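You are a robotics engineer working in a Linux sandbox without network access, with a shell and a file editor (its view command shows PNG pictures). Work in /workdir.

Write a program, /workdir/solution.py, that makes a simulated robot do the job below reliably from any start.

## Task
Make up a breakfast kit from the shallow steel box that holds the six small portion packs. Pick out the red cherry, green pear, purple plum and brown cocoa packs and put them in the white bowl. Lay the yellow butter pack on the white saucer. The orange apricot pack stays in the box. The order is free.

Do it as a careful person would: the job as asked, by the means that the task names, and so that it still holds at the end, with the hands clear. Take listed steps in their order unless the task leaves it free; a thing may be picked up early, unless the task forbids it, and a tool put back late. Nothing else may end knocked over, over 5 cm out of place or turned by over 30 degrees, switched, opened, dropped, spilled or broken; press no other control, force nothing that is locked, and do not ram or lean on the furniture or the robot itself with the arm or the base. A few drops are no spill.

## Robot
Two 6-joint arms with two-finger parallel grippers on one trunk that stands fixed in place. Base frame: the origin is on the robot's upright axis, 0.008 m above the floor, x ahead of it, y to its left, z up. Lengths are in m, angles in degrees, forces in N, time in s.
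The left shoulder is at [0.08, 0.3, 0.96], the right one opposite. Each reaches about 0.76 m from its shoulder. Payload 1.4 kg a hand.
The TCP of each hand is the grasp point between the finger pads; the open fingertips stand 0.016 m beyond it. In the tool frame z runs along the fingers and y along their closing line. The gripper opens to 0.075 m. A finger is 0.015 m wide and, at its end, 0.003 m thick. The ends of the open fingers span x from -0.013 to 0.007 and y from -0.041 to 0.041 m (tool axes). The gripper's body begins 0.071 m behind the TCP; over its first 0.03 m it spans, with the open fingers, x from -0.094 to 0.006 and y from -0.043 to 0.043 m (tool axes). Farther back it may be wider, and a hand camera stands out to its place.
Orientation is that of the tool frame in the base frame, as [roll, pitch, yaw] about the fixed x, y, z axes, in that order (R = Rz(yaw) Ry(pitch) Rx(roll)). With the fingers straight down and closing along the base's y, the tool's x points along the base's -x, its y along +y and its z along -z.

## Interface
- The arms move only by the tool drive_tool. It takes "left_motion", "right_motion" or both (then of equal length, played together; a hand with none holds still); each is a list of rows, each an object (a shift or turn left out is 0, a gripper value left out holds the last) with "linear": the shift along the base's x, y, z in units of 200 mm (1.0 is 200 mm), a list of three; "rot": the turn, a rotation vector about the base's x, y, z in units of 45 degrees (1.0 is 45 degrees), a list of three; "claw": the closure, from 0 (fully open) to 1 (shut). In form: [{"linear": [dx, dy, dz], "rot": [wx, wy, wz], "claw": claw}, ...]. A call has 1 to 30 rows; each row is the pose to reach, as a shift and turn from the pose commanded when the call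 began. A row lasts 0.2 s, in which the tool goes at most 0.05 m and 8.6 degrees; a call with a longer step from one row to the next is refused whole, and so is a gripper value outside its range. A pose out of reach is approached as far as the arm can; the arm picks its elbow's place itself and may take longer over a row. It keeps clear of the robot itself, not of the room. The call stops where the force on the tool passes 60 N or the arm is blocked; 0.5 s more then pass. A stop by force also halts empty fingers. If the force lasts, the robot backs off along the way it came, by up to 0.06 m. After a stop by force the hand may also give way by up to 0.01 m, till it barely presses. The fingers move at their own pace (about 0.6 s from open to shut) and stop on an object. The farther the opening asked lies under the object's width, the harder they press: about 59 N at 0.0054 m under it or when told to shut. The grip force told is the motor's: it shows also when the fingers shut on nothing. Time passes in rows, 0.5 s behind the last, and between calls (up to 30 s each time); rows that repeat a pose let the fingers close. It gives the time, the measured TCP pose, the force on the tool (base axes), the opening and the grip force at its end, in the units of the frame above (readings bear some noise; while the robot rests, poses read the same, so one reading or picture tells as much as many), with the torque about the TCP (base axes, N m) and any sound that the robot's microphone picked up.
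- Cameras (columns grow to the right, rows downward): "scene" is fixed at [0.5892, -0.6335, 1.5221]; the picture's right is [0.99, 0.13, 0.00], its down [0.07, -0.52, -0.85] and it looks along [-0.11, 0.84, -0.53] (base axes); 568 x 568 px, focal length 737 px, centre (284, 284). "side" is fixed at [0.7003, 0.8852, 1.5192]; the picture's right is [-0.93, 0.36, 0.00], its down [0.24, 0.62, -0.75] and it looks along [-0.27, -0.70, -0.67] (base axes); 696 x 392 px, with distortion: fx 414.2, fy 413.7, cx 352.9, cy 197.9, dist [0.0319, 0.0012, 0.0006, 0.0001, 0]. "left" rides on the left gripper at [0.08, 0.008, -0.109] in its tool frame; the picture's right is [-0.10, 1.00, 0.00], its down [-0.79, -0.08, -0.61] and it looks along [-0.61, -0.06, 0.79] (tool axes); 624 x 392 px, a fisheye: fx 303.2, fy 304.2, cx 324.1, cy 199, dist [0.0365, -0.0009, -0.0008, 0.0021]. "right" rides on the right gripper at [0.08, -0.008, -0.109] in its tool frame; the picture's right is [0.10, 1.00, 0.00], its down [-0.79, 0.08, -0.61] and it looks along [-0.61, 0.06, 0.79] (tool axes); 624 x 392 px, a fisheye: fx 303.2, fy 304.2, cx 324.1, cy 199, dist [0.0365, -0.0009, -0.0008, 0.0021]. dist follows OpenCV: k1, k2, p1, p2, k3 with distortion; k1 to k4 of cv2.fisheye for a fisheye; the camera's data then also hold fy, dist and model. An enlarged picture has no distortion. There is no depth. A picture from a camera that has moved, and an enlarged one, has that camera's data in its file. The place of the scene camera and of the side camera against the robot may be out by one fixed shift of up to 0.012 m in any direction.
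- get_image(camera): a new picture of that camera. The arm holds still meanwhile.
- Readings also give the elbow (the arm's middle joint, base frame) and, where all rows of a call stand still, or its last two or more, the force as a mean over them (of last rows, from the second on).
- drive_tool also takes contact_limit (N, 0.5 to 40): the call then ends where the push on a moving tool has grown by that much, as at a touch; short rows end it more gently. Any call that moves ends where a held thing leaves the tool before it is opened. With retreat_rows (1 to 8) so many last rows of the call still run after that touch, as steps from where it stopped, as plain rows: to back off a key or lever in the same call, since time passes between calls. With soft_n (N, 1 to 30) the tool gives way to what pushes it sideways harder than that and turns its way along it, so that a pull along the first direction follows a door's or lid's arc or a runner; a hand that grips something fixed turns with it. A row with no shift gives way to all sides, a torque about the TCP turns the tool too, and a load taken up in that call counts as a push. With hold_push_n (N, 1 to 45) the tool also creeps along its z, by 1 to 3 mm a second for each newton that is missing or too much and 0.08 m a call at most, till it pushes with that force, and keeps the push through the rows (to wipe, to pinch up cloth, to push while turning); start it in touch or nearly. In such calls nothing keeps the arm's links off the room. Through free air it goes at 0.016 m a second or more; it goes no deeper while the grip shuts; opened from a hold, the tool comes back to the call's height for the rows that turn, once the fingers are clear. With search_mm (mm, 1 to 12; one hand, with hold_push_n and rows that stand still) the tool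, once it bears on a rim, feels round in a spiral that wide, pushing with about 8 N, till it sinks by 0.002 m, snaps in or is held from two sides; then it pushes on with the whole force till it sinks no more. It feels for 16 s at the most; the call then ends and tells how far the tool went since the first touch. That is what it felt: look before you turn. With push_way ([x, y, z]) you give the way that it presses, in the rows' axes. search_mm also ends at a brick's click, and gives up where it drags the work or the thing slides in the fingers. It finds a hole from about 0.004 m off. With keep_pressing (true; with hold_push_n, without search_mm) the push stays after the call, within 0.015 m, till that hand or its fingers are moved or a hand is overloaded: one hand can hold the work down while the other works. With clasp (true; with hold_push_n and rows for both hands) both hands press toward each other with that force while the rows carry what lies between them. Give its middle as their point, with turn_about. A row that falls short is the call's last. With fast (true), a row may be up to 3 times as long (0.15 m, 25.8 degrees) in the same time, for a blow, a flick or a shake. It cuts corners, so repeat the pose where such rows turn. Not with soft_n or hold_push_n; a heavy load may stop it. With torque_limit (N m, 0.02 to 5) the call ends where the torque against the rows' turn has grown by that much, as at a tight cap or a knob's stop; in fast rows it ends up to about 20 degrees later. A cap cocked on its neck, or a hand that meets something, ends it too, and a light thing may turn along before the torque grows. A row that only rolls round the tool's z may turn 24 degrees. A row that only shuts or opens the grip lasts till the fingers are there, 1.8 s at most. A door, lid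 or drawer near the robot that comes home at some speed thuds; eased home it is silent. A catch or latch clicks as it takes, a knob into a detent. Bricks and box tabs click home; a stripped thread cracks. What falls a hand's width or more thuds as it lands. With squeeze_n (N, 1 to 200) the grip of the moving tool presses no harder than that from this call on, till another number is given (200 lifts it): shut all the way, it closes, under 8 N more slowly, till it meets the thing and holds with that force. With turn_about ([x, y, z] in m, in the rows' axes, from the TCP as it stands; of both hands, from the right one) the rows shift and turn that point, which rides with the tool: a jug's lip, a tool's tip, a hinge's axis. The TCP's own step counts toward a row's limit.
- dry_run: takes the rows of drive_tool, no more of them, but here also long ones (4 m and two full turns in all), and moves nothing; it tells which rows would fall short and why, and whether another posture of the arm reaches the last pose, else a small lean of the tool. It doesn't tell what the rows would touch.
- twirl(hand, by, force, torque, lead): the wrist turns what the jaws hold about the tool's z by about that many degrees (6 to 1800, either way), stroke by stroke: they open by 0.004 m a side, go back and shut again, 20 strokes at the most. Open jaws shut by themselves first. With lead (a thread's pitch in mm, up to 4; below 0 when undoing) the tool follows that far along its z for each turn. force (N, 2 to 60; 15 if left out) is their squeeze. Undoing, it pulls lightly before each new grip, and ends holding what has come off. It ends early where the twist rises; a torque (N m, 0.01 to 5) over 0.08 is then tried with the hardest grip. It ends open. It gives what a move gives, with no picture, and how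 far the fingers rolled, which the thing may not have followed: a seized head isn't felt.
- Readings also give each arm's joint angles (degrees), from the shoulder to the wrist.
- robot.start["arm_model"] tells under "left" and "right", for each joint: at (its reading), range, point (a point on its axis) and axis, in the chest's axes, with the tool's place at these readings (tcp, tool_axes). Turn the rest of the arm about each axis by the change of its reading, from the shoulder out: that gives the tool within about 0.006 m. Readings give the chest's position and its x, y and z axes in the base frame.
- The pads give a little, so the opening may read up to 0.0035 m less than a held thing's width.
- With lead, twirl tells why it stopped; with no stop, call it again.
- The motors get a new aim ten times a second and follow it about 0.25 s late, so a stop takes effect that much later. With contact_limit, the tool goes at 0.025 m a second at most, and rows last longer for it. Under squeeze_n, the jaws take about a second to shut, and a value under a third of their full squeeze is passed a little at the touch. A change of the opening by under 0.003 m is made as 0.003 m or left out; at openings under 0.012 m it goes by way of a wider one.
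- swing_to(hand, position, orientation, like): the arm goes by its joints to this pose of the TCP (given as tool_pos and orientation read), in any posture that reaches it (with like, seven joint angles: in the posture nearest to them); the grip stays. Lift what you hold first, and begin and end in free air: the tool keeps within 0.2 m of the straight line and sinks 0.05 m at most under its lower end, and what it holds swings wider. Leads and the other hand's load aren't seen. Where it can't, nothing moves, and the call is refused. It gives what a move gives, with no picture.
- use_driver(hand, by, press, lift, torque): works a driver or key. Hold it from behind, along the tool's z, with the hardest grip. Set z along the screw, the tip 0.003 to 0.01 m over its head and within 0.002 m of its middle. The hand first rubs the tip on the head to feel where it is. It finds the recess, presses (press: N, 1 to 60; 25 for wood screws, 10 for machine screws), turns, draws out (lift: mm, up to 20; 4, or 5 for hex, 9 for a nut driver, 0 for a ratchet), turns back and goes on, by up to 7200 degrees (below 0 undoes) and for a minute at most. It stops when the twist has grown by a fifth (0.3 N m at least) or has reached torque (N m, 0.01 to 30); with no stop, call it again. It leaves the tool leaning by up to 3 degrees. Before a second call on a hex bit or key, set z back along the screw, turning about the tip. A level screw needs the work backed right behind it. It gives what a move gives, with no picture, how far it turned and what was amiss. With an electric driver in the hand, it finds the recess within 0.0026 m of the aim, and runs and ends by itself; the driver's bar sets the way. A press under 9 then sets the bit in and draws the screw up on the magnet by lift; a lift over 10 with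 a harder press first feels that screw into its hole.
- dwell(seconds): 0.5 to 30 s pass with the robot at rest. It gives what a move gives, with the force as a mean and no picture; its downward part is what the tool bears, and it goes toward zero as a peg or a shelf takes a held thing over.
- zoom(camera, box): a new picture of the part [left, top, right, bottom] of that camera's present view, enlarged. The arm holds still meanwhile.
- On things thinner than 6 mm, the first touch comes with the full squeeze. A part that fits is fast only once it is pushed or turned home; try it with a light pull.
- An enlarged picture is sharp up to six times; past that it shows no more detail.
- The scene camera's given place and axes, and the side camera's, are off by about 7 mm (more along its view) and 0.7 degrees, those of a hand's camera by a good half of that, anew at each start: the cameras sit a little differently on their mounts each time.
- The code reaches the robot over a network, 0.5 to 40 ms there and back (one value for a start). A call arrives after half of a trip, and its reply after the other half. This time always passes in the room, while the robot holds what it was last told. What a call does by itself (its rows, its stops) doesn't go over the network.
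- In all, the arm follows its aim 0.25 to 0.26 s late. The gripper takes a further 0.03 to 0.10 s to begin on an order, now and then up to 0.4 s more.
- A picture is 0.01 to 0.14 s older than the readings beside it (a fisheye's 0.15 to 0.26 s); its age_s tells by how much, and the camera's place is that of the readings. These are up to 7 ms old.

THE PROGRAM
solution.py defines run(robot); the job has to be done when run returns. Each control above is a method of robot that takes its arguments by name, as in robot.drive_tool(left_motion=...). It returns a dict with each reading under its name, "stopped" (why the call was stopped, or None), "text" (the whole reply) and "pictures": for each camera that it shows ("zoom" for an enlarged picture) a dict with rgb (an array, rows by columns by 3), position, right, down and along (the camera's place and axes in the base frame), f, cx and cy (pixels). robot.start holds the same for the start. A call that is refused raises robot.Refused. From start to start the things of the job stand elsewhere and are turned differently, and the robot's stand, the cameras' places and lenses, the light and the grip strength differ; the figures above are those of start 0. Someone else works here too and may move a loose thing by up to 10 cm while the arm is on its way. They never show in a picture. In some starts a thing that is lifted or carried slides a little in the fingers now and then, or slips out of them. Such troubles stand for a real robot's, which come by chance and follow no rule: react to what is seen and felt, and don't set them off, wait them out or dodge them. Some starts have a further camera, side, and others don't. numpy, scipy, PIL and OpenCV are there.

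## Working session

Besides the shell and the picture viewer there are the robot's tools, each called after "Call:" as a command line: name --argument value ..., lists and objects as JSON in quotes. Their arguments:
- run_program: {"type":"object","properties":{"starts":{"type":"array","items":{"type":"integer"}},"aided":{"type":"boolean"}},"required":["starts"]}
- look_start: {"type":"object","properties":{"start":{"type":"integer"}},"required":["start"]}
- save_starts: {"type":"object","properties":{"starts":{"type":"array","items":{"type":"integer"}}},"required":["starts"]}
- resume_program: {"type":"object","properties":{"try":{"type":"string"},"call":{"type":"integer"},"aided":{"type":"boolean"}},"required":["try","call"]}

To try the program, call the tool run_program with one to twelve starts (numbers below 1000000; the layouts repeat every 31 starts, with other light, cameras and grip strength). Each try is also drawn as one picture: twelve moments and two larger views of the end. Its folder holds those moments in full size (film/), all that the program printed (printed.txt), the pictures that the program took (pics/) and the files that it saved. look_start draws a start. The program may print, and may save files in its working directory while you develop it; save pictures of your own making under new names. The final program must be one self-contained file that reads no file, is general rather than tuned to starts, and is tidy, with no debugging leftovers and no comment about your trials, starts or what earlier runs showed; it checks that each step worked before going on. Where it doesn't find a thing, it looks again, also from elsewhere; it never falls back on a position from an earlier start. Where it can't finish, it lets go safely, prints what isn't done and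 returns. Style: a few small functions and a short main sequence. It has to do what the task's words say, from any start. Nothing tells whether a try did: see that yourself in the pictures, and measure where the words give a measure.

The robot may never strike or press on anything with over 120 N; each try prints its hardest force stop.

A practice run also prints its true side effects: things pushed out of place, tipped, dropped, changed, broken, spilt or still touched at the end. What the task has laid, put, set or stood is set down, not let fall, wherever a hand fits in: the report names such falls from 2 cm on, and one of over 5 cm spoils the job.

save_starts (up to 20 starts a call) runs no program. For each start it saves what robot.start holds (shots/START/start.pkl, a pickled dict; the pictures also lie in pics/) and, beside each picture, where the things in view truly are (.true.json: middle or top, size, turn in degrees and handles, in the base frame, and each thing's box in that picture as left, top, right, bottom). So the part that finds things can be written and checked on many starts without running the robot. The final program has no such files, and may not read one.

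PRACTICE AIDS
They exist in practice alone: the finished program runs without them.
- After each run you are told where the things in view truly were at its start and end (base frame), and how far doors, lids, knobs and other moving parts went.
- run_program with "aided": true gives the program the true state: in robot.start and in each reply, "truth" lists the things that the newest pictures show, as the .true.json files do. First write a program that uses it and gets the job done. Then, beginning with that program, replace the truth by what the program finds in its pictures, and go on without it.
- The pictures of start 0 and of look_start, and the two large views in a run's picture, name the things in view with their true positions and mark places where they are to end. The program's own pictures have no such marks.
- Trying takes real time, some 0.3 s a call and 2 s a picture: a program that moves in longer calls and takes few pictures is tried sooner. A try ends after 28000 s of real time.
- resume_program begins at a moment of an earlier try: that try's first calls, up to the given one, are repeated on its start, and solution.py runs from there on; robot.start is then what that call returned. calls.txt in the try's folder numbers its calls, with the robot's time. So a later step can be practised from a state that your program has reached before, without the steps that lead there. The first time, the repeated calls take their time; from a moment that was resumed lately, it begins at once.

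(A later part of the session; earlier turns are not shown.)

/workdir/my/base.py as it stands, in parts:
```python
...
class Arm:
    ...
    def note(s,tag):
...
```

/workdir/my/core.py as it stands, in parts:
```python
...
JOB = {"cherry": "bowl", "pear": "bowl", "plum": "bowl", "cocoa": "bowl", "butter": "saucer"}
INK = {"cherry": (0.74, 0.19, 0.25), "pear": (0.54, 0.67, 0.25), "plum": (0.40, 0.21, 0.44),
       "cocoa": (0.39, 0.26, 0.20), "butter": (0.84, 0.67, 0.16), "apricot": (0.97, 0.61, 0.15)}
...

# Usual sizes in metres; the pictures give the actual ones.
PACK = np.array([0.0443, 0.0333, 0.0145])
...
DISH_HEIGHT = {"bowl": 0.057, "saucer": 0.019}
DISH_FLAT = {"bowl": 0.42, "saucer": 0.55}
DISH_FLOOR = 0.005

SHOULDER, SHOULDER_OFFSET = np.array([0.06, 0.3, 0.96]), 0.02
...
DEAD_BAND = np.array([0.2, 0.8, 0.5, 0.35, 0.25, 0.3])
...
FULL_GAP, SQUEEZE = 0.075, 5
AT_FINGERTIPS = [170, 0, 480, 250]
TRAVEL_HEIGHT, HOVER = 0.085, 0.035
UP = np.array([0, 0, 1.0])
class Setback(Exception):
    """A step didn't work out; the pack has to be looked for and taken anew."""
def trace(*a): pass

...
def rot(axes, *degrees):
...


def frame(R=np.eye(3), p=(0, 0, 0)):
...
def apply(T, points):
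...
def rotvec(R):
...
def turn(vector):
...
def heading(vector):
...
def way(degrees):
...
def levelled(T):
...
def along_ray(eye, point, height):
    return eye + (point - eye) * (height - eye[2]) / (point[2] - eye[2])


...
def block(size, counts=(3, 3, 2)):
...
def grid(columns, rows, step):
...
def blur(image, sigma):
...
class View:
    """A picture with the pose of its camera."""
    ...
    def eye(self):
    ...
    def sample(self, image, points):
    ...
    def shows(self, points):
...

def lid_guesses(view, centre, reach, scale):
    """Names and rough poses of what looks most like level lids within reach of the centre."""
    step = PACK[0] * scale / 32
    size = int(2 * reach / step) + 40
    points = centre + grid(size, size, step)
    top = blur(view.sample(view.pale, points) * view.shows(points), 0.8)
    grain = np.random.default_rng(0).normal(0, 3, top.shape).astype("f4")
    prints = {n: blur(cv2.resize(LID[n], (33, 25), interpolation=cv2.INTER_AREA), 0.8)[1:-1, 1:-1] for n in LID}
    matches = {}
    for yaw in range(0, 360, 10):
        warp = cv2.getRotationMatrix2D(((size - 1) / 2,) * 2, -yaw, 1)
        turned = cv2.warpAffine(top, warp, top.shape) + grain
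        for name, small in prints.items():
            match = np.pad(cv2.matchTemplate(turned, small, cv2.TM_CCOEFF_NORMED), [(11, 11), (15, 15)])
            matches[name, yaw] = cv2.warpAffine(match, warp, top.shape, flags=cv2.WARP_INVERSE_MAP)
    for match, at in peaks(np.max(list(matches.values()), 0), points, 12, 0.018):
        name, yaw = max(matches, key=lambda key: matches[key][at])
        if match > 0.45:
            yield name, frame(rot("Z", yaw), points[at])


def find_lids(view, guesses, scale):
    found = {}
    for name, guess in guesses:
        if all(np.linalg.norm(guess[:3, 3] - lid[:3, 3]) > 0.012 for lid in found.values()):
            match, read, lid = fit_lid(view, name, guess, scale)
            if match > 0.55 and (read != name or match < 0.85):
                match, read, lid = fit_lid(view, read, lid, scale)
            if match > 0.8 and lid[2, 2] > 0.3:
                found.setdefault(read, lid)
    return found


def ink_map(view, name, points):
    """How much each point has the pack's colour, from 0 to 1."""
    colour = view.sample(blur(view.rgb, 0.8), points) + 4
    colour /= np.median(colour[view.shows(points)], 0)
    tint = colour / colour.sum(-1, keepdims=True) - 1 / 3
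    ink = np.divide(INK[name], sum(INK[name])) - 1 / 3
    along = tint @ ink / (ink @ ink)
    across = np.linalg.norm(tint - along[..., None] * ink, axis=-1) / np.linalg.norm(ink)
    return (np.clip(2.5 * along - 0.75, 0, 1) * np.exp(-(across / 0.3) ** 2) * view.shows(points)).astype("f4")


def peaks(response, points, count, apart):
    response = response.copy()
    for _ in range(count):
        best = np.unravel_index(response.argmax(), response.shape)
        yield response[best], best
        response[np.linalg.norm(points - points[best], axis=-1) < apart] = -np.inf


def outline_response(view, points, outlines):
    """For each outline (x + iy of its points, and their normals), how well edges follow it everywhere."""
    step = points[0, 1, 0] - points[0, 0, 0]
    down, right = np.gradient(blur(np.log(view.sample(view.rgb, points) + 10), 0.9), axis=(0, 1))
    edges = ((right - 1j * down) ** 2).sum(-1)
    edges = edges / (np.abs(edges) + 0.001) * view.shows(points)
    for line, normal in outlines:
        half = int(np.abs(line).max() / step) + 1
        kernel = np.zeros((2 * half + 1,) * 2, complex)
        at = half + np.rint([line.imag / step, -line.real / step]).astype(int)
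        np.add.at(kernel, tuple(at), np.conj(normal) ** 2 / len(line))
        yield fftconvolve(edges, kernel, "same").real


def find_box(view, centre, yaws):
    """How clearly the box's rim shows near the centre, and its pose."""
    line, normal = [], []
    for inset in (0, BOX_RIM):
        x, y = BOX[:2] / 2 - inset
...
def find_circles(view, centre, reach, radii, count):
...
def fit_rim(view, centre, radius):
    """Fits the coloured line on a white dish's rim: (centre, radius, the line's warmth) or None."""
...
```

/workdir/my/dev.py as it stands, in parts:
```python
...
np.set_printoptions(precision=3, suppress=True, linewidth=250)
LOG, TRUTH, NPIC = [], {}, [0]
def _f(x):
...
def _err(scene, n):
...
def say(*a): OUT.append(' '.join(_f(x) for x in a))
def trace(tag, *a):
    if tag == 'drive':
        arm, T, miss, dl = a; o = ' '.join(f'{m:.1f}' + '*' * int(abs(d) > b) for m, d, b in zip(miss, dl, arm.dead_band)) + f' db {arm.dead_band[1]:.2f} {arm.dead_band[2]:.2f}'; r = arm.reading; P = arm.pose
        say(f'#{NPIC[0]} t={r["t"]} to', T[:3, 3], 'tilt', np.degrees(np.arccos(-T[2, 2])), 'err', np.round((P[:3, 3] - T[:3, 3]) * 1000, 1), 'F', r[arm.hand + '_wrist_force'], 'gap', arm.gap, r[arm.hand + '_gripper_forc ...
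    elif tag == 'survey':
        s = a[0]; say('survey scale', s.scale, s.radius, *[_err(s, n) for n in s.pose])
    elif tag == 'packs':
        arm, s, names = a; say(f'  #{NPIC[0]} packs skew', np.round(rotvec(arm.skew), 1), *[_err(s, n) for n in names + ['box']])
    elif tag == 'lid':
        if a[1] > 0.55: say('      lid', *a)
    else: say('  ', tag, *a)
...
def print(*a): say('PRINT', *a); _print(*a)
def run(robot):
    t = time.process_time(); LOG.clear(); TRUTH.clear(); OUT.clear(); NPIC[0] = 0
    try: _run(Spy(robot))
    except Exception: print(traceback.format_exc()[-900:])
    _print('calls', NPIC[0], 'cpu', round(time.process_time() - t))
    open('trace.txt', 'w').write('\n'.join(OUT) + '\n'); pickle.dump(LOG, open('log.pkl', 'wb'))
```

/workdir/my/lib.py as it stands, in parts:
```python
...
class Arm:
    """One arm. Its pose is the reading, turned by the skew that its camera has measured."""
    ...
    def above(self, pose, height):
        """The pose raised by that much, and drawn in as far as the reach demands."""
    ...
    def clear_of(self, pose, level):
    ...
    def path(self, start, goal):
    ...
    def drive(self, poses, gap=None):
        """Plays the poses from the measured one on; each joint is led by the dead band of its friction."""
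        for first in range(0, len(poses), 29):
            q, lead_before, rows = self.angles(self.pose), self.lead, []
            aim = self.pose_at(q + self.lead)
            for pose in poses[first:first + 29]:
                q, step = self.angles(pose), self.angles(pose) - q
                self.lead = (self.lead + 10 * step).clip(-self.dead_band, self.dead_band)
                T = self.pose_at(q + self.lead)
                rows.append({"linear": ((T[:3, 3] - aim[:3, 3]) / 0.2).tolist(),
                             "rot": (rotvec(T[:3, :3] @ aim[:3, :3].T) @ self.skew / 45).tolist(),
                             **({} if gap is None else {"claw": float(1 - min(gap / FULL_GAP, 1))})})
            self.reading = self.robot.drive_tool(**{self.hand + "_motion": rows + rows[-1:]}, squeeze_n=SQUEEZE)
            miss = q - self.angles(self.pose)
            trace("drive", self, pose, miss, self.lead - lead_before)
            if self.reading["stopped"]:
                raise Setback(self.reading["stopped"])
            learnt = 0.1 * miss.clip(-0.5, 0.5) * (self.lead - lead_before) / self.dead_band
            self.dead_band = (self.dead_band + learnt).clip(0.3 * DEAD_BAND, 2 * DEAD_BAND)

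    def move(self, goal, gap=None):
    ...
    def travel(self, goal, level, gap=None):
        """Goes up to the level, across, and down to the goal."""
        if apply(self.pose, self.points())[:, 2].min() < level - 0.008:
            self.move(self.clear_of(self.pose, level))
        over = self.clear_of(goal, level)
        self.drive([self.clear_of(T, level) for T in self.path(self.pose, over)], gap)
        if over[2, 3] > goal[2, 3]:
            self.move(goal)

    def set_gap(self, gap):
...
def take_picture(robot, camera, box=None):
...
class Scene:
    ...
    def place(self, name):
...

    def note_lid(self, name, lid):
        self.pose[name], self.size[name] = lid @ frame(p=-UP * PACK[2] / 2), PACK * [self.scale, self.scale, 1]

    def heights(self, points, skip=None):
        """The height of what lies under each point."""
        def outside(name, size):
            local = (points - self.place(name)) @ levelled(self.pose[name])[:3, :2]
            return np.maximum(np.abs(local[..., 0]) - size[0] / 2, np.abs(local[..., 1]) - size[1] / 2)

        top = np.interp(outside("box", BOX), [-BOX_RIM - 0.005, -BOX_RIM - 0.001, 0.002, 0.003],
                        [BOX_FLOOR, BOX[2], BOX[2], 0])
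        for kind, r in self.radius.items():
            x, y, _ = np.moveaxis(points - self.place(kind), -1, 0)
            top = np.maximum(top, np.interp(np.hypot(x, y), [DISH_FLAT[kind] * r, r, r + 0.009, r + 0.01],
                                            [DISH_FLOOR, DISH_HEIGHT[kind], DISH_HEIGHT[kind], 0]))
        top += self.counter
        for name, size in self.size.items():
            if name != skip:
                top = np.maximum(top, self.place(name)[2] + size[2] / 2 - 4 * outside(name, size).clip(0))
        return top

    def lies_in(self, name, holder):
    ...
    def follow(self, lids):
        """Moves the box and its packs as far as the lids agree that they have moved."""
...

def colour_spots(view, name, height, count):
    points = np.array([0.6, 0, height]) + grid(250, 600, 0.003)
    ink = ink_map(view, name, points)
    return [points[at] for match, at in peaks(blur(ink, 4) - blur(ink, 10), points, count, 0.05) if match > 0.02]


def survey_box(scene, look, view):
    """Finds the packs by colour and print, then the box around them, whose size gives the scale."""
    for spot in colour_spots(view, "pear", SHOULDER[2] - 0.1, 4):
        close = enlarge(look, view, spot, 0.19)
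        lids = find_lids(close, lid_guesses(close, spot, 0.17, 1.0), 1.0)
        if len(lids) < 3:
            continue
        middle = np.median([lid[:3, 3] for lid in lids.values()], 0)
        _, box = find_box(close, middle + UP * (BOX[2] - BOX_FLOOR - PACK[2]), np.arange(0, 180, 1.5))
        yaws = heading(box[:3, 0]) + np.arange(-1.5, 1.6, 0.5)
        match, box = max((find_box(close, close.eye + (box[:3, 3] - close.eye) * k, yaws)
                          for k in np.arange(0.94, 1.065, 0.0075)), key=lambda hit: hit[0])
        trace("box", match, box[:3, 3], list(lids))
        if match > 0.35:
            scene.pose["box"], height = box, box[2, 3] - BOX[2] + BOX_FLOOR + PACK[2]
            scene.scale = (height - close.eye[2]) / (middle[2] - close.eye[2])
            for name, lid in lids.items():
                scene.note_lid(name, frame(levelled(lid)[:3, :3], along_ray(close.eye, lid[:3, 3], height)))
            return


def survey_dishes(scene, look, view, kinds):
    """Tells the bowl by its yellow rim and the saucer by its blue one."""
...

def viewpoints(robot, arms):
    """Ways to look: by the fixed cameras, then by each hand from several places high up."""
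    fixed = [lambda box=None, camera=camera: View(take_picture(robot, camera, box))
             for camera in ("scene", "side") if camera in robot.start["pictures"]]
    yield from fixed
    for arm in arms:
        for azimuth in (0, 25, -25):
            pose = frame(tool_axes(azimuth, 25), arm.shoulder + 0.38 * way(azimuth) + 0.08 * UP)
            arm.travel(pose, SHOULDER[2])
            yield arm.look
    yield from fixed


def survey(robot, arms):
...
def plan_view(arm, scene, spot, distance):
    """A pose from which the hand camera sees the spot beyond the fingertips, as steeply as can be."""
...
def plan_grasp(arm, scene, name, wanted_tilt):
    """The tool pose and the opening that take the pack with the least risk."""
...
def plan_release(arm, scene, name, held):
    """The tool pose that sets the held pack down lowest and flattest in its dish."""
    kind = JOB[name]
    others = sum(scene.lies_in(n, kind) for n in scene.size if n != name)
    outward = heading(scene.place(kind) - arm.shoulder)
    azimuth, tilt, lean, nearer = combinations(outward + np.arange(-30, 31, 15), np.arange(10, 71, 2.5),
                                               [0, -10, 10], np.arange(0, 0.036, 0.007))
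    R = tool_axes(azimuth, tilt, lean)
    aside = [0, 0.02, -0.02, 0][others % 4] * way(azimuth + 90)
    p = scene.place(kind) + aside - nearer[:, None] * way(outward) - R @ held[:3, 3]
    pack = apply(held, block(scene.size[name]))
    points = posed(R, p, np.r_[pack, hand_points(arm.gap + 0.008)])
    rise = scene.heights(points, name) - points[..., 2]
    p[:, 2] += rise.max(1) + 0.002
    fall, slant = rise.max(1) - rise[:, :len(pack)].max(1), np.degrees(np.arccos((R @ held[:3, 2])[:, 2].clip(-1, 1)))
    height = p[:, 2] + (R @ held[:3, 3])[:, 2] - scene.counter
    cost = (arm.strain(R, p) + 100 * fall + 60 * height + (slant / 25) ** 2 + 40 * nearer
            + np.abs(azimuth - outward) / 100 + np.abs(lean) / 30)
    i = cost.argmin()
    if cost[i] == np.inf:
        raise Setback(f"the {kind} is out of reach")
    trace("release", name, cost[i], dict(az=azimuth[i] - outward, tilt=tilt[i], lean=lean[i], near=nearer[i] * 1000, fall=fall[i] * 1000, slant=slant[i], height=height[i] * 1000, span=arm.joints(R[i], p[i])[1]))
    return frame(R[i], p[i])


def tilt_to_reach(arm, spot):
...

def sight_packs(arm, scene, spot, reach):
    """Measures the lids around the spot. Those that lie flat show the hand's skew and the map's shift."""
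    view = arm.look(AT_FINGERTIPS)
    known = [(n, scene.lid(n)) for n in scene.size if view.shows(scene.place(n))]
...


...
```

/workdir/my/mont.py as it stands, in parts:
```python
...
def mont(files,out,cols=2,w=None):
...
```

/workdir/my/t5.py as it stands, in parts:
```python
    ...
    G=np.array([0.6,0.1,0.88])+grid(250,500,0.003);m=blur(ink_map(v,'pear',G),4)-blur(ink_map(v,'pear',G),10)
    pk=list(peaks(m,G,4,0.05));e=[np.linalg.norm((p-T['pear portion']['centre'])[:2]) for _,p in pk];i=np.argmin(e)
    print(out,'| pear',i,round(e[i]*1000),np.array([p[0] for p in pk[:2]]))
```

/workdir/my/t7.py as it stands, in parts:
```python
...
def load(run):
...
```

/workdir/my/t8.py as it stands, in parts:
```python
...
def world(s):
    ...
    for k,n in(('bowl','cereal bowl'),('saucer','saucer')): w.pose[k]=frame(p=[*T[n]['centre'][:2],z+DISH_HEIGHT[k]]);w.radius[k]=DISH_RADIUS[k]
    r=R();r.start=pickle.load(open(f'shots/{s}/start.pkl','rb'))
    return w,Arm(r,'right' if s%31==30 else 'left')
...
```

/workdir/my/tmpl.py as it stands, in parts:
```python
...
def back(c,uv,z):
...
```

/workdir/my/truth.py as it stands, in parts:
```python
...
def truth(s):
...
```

View /workdir/my/a.png

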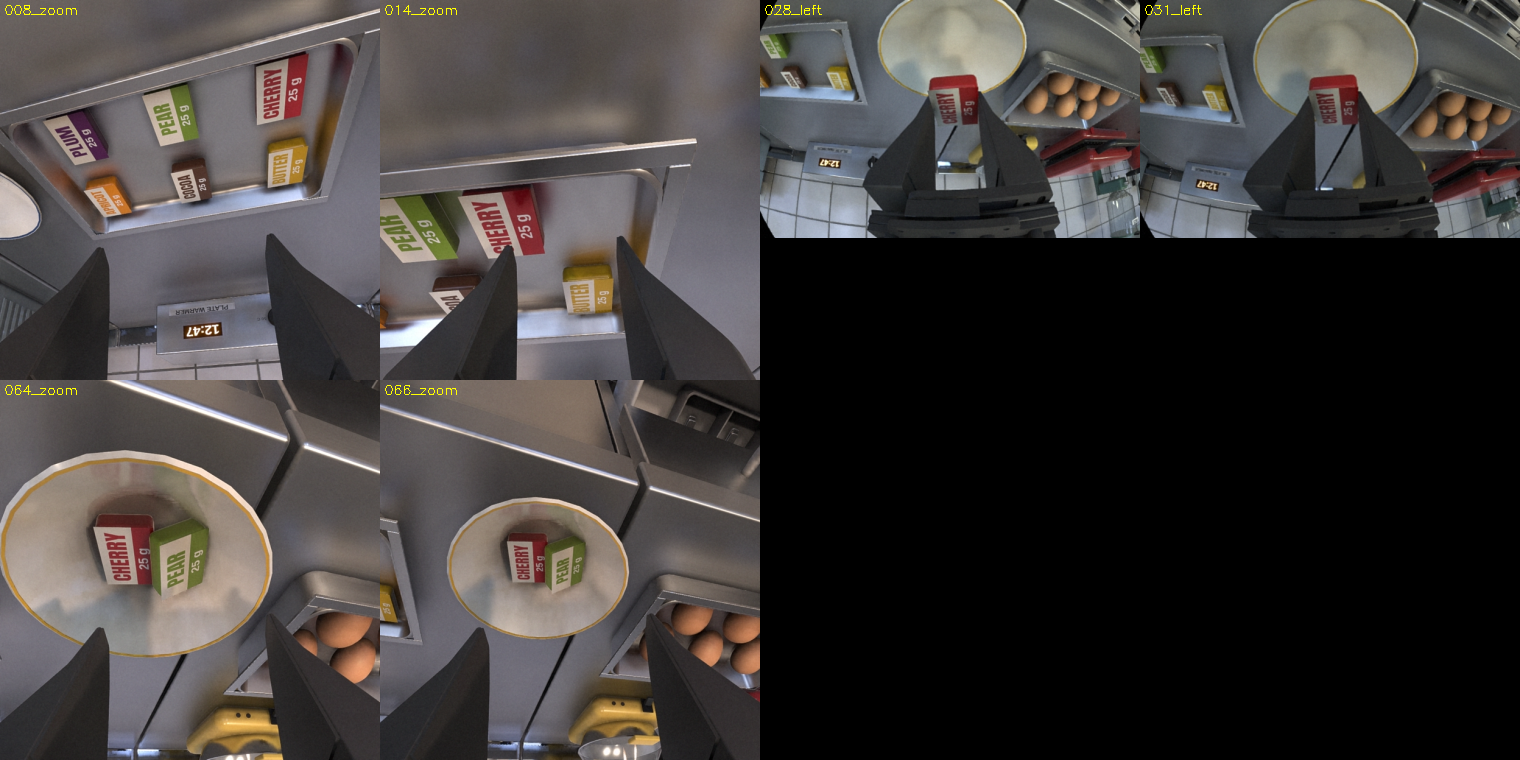

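```bash
cd /workdir && python3 - <<'E'
s=open('my/core.py').read()
s=s.replace('''DISH_FLAT = {"bowl": 0.42, "saucer": 0.55}
DISH_FLOOR = 0.005
''','''DISH_FLAT = {"bowl": 0.5, "saucer": 0.6}
DISH_FLOOR = {"bowl": 0.014, "saucer": 0.009}
''')
s=s.replace('''    return eye + (point - eye) * (height - eye[2]) / (point[2] - eye[2])''','''    return eye + (point - eye) * (height - eye[2]) / (point[..., 2:] - eye[2])''')
s=s.replace('''def lid_guesses(view, centre, reach, scale):
    """Names and rough poses of what looks most like level lids within reach of the centre."""''','''def lid_guesses(view, plane, reach, scale):
    """Matches, names and rough poses of what looks most like lids in that plane, near its origin."""''')
s=s.replace("    points = centre + grid(size, size, step)\n    top =","    points = apply(plane, grid(size, size, step))\n    top =")
s=s.replace('''            yield name, frame(rot("Z", yaw), points[at])''','''            yield match, name, frame(plane[:3, :3] @ rot("Z", yaw), points[at])''')
s=s.replace("    for name, guess in guesses:\n","    for _, name, guess in sorted(guesses, key=lambda guess: -guess[0])[:18]:\n")
s=s.replace("if match > 0.8 and lid[2, 2] > 0.3:","if match > 0.8:")
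a=s.index('def ink_map');b=s.index('def peaks')
s=s[:a]+'''def ink_map(view, name, points):
    """How much each point has the pack's colour, from 0 to 1."""
    colour = view.sample(blur(view.rgb, 0.8), points) + 4
    colour /= np.median(view.rgb, (0, 1)) + 4
    tint = colour / colour.sum(-1, keepdims=True) - 1 / 3
    inks = {n: np.divide(ink, sum(ink)) - 1 / 3 for n, ink in INK.items()}
    strength = {n: tint @ ink / np.linalg.norm(ink) for n, ink in inks.items()}
    off_hue = np.arccos((strength[name] / (np.linalg.norm(tint, axis=-1) + 1e-6)).clip(-1, 1))
    share = (3 * strength[name] / np.linalg.norm(inks[name]) - 1).clip(0, 1) * np.exp(-(off_hue / 0.4) ** 4)
    return (share * (strength[name] >= np.max(list(strength.values()), 0)) * view.shows(points)).astype("f4")


def colour_spots(view, name, centre, reach, count):
    """Middles of pack-sized patches of the pack's colour."""
    points = centre + grid(int(reach / 0.0015), int(reach / 0.0015), 0.003)
    ink = ink_map(view, name, points)
    return [points[at] for match, at in peaks(blur(ink, 4) - blur(ink, 10), points, count, 0.04) if match > 0.03]


def fit_body(view, name, spot, floor):
    """The pose in which a pack, resting on any face, best covers its colour; None if none does."""
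    step, fits = 0.0015, []
    ink = ink_map(view, name, spot + grid(101, 101, step)) - 0.4
    for face in rot("XY", [180, 90, 0], [0, 0, 90]):
        middle = along_ray(view.eye, spot, floor + np.abs(face[2]) @ PACK / 2)
        for R in rot("Z", np.arange(0, 180, 7.5)) @ face:
            corners = along_ray(view.eye, middle + block(PACK, (2, 2, 2)) @ R.T, spot[2]) - spot
            outline = cv2.convexHull(np.rint(corners[:, :2] * [1, -1] / step + 35).astype("i4"))
            mask = cv2.fillConvexPoly(np.zeros((71, 71), "f4"), outline, 1)
            _, cover, _, (i, j) = cv2.minMaxLoc(cv2.matchTemplate(ink, mask, cv2.TM_CCORR))
            fits.append((cover, cover / mask.sum(), frame(R, middle + np.array([i - 15, 15 - j, 0]) * step)))
    _, share, pose = max(fits, key=lambda fit: fit[0])
    trace("body", name, share, pose[:3, 3], rotvec(pose[:3, :3]))
    return pose if share > 0 else None


'''+s[b:]
open('my/core.py','w').write(s)

s=open('my/arm.py').read()
s=s.replace('''            learnt = 0.1 * miss.clip(-0.5, 0.5) * (self.lead - lead_before) / self.dead_band
            self.dead_band = (self.dead_band + learnt).clip(0.3 * DEAD_BAND, 2 * DEAD_BAND)
''','')
open('my/arm.py','w').write(s)

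s=open('my/job.py').read()
s=s.replace('''    def note_lid(self, name, lid):
        self.pose[name], self.size[name] = lid @ frame(p=-UP * PACK[2] / 2), PACK * [self.scale, self.scale, 1]
''','''    def note(self, name, pose):
        """Notes a pack with its axes renamed, so that z is the one that points up most."""
        order = np.roll(range(3), 2 - np.abs(pose[2, :3]).argmax())
        R = pose[:3, order] * ([1, 1, 1] if pose[2, order[2]] > 0 else [1, -1, -1])
        self.pose[name], self.size[name] = frame(R, pose[:3, 3]), (PACK * [self.scale, self.scale, 1])[order]

    def note_lid(self, name, lid):
        self.note(name, lid @ frame(p=-UP * PACK[2] / 2))
''')
s=s.replace("[DISH_FLOOR, DISH_HEIGHT[kind]","[DISH_FLOOR[kind], DISH_HEIGHT[kind]")
s=s.replace('''                top = np.maximum(top, self.place(name)[2] + size[2] / 2 - 4 * outside(name, size).clip(0))
''','''                normal = self.pose[name][:3, 2]
                face = points[..., 2] + ((self.place(name) - points) @ normal + size[2] / 2) / normal[2]
                top = np.maximum(top, face - 5 * outside(name, size).clip(0))
''')
a=s.index('def colour_spots');b=s.index('def survey_box')
s=s[:a]+s[b:]
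s=s.replace('colour_spots(view, "pear", SHOULDER[2] - 0.1, 4)','colour_spots(view, "pear", np.array([0.6, 0, SHOULDER[2] - 0.1]), 0.8, 5)')
s=s.replace("lid_guesses(close, spot, 0.17, 1.0)","lid_guesses(close, frame(p=spot), 0.17, 1.0)")
a=s.index('def viewpoints');b=s.index('    yield from fixed\n    for arm')
s=s[:a]+'''def fixed_cameras(robot):
    return [lambda box=None, camera=camera: View(take_picture(robot, camera, box))
            for camera in ("scene", "side") if camera in robot.start["pictures"]]


def viewpoints(robot, arms):
    """Ways to look: by the fixed cameras, then by each hand from several places high up."""
'''+s[b:]
s=s.replace("yield from fixed\n","yield from fixed_cameras(robot)\n")
s=s.replace('aside = [0, 0.02, -0.02, 0][others % 4] * way(azimuth + 90)','aside = (kind == "bowl") * 0.017 * (-1) ** others * way(azimuth + 90)')
s=s[:s.index('def sight_packs')]+'''def sight_lids(arm, scene, spot):
    """Measures the lids around the spot. Those that lie flat show the hand's skew and the map's shift."""
    view = arm.look(AT_FINGERTIPS)
    known = [(0.6, n, scene.lid(n)) for n in scene.size if view.shows(scene.place(n))]
    guesses = lid_guesses(view, frame(p=spot + UP * PACK[2] / 2), 0.15, scene.scale)
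    lids = find_lids(view, [*guesses, *known], scene.scale)
    flat = [n for n in lids if n in scene.untouched and lids[n][2, 2] > 0.98]
    if flat:
        R, tcp = turn(np.degrees(np.cross(np.median([lids[n][:3, 2] for n in flat], 0), UP))), arm.pose[:3, 3]
        fix = frame(R, tcp - R @ tcp)
        arm.skew, view.pose, lids = R @ arm.skew, fix @ view.pose, {n: fix @ lid for n, lid in lids.items()}
        scene.follow({n: lids[n] for n in flat})
    for name, lid in lids.items():
        scene.note_lid(name, lid)
    trace("packs", arm, scene, list(lids))
    return view, lids


def sight_pack(arm, scene, name, spot):
    """Measures the pack by its print, also where it leans; failing that, by its colour."""
    view, lids = sight_lids(arm, scene, spot)
    if name in lids:
        return True
    for patch in colour_spots(view, name, spot, 0.15, 2):
        planes = [frame(turn(slope * way(axis)), patch) for slope in (30, 60, 90) for axis in range(0, 360, 45)]
        facing = [T for T in planes if T[:3, 2] @ (view.eye - patch) > 0.3 * np.linalg.norm(view.eye - patch)]
        leaning = find_lids(view, [g for T in facing for g in lid_guesses(view, T, 0.02, scene.scale) if g[1] == name],
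                            scene.scale)
        if name in leaning:
            scene.note_lid(name, leaning[name])
        elif (pose := fit_body(view, name, patch, scene.heights(patch, name))) is not None:
            scene.note(name, pose)
        else:
            continue
        scene.untouched.discard(name)
        trace("packs", arm, scene, [name])
        return True
    return False


def sight_dish(arm, scene, kind):
    view, radius = arm.look(), scene.radius[kind]
    for spot in find_circles(view, scene.place(kind), 0.12, radius * np.array([0.94, 0.98, 1.02]), 3):
        rim = fit_rim(view, spot, radius)
        if rim and abs(rim[1] / radius - 1) < 0.12:
            shift = frame(p=rim[0] - scene.place(kind))
            for name in [n for n in scene.size if scene.lies_in(n, kind)] + [kind]:
                scene.pose[name] = shift @ scene.pose[name]
            trace("dish", scene, kind, shift[:3, 3] * 1000, rim[1] / radius, rim[2])
            return True
    trace("no dish", kind)
    return False


def places_to_look(robot, scene, name):
    """Where the pack should be, then wherever the fixed cameras show its colour, then all around."""
    spot = scene.place(name if name in scene.pose else "box").copy()
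    yield from ((spot, 0.2), (spot, 0.3))
    for look in fixed_cameras(robot):
        yield from ((patch, 0.22) for patch in colour_spots(look(), name, spot, 0.25, 2))
    yield from ((scene.place(holder), 0.28) for holder in ("box", "bowl", "saucer"))


def locate_pack(arm, scene, name):
    for spot, distance in places_to_look(arm.robot, scene, name):
        arm.travel(plan_view(arm, scene, spot, distance), scene.level, FULL_GAP)
        if sight_pack(arm, scene, name, spot):
            return
    raise Setback("it isn't to be seen")


def locate_dish(arm, scene, kind):
    for distance in (0.2, 0.3):
        arm.travel(plan_view(arm, scene, scene.place(kind), distance), scene.level)
        if sight_dish(arm, scene, kind):
            return
    if not any(survey_dishes(scene, look, look(), [kind]) for look in fixed_cameras(arm.robot)):
        raise Setback(f"the {kind} isn't to be seen")


def approach(arm, scene, name):
    """Brings the open fingers over the pack and looks again; gives the grasp and the width to expect."""
    wanted_tilt = tilt_to_reach(arm, scene.place(JOB[name]) * [1, 1, 0] + UP * (scene.counter + 0.025))
    for _ in range(3):
        grasp, gap, width = plan_grasp(arm, scene, name, wanted_tilt)
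        arm.travel(arm.above(grasp, HOVER), scene.level, gap)
        expected, size = levelled(scene.pose[name]), scene.size[name]
        if not sight_pack(arm, scene, name, scene.place(name)):
            break
        change = levelled(scene.pose[name]) @ np.linalg.inv(expected)
        if np.linalg.norm(scene.place(name) - expected[:3, 3]) < 0.015 and abs(heading(change[:3, 0])) < 10:
            return arm.above(change @ grasp, 0), width
    raise Setback("it doesn't lie where it did")


def pick(arm, scene, name, grasp, width):
    """Closes the fingers on the pack; gives its pose in the hand."""
    scene.untouched.discard(name)
    arm.move(arm.above(grasp, 0.022))
    arm.move(grasp)
    if arm.pose[2, 3] > grasp[2, 3] + 0.008:
        raise Setback("the fingers didn't get down beside it")
    gap = arm.gap
    arm.set_gap(0)
    if abs(arm.gap - width) > 0.006:
        arm.set_gap(gap)
        raise Setback("the fingers didn't close on it")
    held = np.linalg.inv(arm.pose) @ scene.pose[name]
    held[1, 3] = 0
    arm.load = apply(held, block(scene.size[name]))
    return held


def lower_into_dish(arm, scene, name, held):
    locate_dish(arm, scene, JOB[name])
    for _ in range(3):
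        expected = scene.place(JOB[name])
        arm.travel(arm.clear_of(plan_release(arm, scene, name, held), scene.level), scene.level)
        if not sight_dish(arm, scene, JOB[name]):
            locate_dish(arm, scene, JOB[name])
        if np.linalg.norm(scene.place(JOB[name]) - expected) < 0.015:
            break
    release = plan_release(arm, scene, name, held)
    arm.travel(arm.above(release, 0.02), scene.level)
    arm.move(release)


def let_go(arm, scene, name, held):
    """Opens the fingers and lifts them clear; notes where the pack should now be."""
    pose, arm.load = arm.pose @ held, None
    pose[2, 3] = min(pose[2, 3], scene.heights(pose[:3, 3], name) + 0.015)
    scene.pose[name] = pose
    arm.set_gap(arm.gap + 0.009)
    arm.move(arm.above(arm.pose, 0.03))


def carry(arm, scene, name):
    """Takes the pack to its dish. After a setback, a pack still in the hand is put back."""
    grasp, width = approach(arm, scene, name)
    held = pick(arm, scene, name, grasp, width)
    try:
        lower_into_dish(arm, scene, name, held)
    except Setback:
        arm.set_gap(0)
        if arm.gap > width / 2:
            arm.travel(arm.above(grasp, 0.003), scene.level)
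        raise
    finally:
        let_go(arm, scene, name, held)


def serve(arm, scene, name):
    """Tries till the pack is seen to lie in its dish."""
    for tries_left in range(4, -1, -1):
        try:
            locate_pack(arm, scene, name)
            if scene.lies_in(name, JOB[name]):
                locate_dish(arm, scene, JOB[name])
                if scene.lies_in(name, JOB[name]):
                    return True
            if tries_left:
                carry(arm, scene, name)
        except Setback as setback:
            print(f"{name}: {setback}")
    return False


def run(robot):
    arms = [Arm(robot, "left"), Arm(robot, "right")]
    scene = survey(robot, arms)
    arm = min(arms, key=lambda a: np.linalg.norm(a.shoulder - scene.place("box")))
    arm.travel(plan_view(arm, scene, scene.place("box"), 0.28), scene.level + 0.02, FULL_GAP)
    sight_lids(arm, scene, scene.place("box") - UP * 0.019)
    left = list(JOB)
    for _ in range(2):
        left = [name for name in left if not serve(arm, scene, name)]
    arm.travel(arm.clear_of(arm.home, scene.level + 0.03), scene.level + 0.03)
    print("not done:" if left else "done", *left)
'''
open('my/job.py','w').write(s)

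s=open('my/arm.py').read()
s=s.replace('''        """Goes up to the level, across, and down to the goal."""
''','''        """Goes up to the level, across, and down to the goal; straight there if it is about underneath."""
        if np.linalg.norm((goal - self.pose)[:2, 3]) < 0.012 and np.abs(goal - self.pose)[:3, :3].max() < 0.15:
            return self.move(goal, gap)
''')
open('my/arm.py','w').write(s)
s=open('my/dev.py').read()
s=s.replace("""o = ' '.join(f'{m:.1f}' + '*' * int(abs(d) > b) for m, d, b in zip(miss, dl, arm.dead_band)) + f' db {arm.dead_band[1]:.2f} {arm.dead_band[2]:.2f}';""","o = ''; DRV.append((T, arm.pose, miss, dl));")
s=s.replace("LOG, TRUTH, NPIC = [], {}, [0]","LOG, TRUTH, NPIC, DRV = [], {}, [0], []")
s=s.replace("pickle.dump(LOG, open('log.pkl', 'wb'))","pickle.dump(LOG, open('log.pkl', 'wb')); pickle.dump(DRV, open('drv.pkl', 'wb'))").replace("LOG.clear();","LOG.clear(); DRV.clear();")
s=s.replace("    elif tag == 'lid':","    elif tag == 'dish': say(f'  #{NPIC[0]} dish', _err(a[0], a[1]), *a[2:])\n    elif tag == 'lid':")
s=s.replace("t={r[\"t\"]} to","to").replace("'F', r[arm.hand + '_wrist_force'], 'gap', arm.gap, r[arm.hand + '_gripper_force']","'Fz', r[arm.hand + '_wrist_force'][2], 'gap', arm.gap")
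open('my/dev.py','w').write(s)
E
cat > my/b.sh <<'E'
cd /workdir; python3 my/build.py my/lib.py core.py arm.py job.py && python3 my/build.py solution.py core.py arm.py job.py dev.py && python3 -c "import solution"
E
sh my/b.sh; cat > my/t10.py <<'E'
import sys;sys.path.insert(0,'my')
from t7 import *;from mont import mont
from truth import truth
lib.trace=lambda t,*a:print('   ',t,*a) if t in('body',) else None
class A: 
    skew=np.eye(3)
L={e['n']:e for e in load('runs/008_start0')}
for n,name in ((53,'pear'),(55,'pear'),(75,'plum'),(96,'cocoa')):
    e=L[n];a=A();a.pose=e['tool'];a.look=lambda b:e['view'];s=e['scene'];t=time.time()
    print(n,sight_pack(a,s,name,s.place(name)),s.place(name),s.pose[name][:3,2],e['truth'][name+' portion']['centre'],e['truth'][name+' portion']['tilt'],time.time()-t)
ims=[]
for n in (7,96):
    v=L[n]['view'];G=(L[n]['scene'].place('box') if n==7 else L[n]['scene'].place('bowl'))+grid(200,200,0.0015)
    ims+=[v.sample(v.rgb,G).astype('u1')]+[np.repeat((ink_map(v,k,G)*255).astype('u1')[...,None],3,2) for k in INK]
mont(ims,'my/a.png',7)
bad=0
for s in range(40):
  d=pickle.load(open(f'shots/{s}/start.pkl','rb'));T=truth(s)
  for cam in ('scene','side'):
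    S=colour_spots(View(d['pictures'][cam]),'pear',np.array([0.6,0,0.86]),0.8,5);e=[np.linalg.norm((p-T['pear portion']['centre'])[:2]) for p in S]
    if not e or e[0]>0.05: print(s,cam,np.round(e,2))
E
python3 my/t10.py
```

```text
53 True [0.536 0.489 0.875] [-0.118  0.5    0.858] [0.53, 0.494, 0.881] 30 1.5471093654632568
55 True [0.534 0.489 0.875] [-0.113  0.502  0.858] [0.53, 0.494, 0.881] 30 1.454826831817627
75 True [0.559 0.455 0.885] [0.06  0.322 0.945] [0.547, 0.456, 0.888] 0 1.5534868240356445
96 True [0.532 0.469 0.897] [0.002 0.033 0.999] [0.529, 0.473, 0.902] 1 0.6511490345001221
2 side [0.89 0.9  0.9  0.91 0.05]
12 scene [1.32 0.02]
24 side [0.89 0.89 0.89 0.08 0.91]
26 side [0.85 0.9  0.88 0.85 0.89]
28 scene [1.38 0.01]
```

View /workdir/my/a.png

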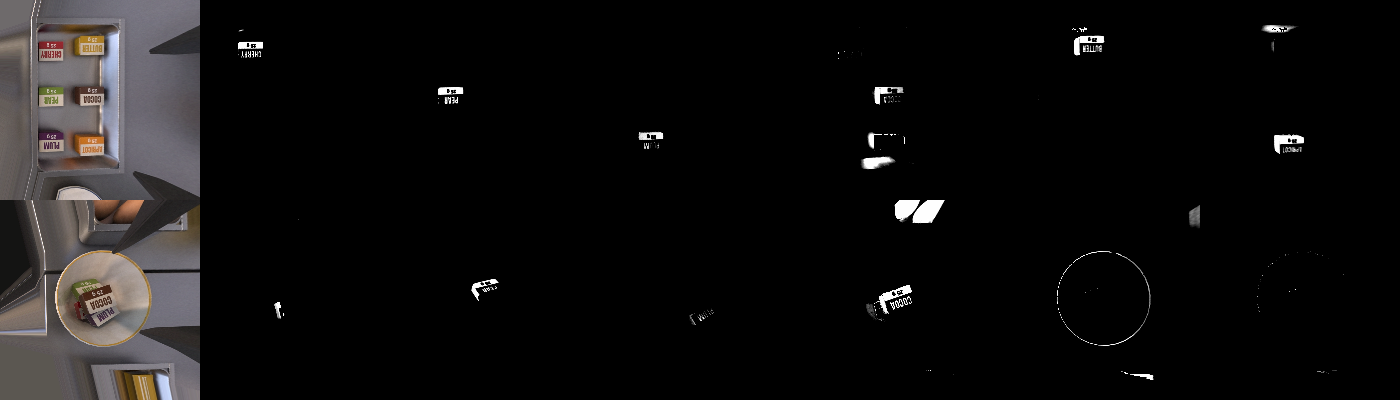

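```bash
cd /workdir && python3 - <<'E'
s=open('my/job.py').read()
s=s.replace("    for patch in colour_spots(view, name, spot, 0.15, 2):\n","    for patch in sorted(colour_spots(view, name, spot, 0.11, 2), key=lambda patch: np.linalg.norm(patch - spot)):\n")
open('my/job.py','w').write(s)
s=open('my/core.py').read()
s=s.replace("    ink = ink_map(view, name, points)\n    return [points[at]","    ink = ink_map(view, name, points) * (np.linalg.norm(points - centre, axis=-1) < reach)\n    return [points[at]")
open('my/core.py','w').write(s)
s=open('my/job.py').read()
s=s.replace("np.array([0.6, 0, SHOULDER[2] - 0.1]), 0.8, 5)","np.array([0.3, 0, SHOULDER[2] - 0.1]), 0.75, 5)")
open('my/job.py','w').write(s)
E
sh my/b.sh; sed -i 's/np.array(\[0.6,0,0.86\]),0.8,5/np.array([0.3,0,0.86]),0.75,5/' my/t10.py; python3 my/t10.py | tail -n +5
```

```text
24 side [0.08 0.04]
```

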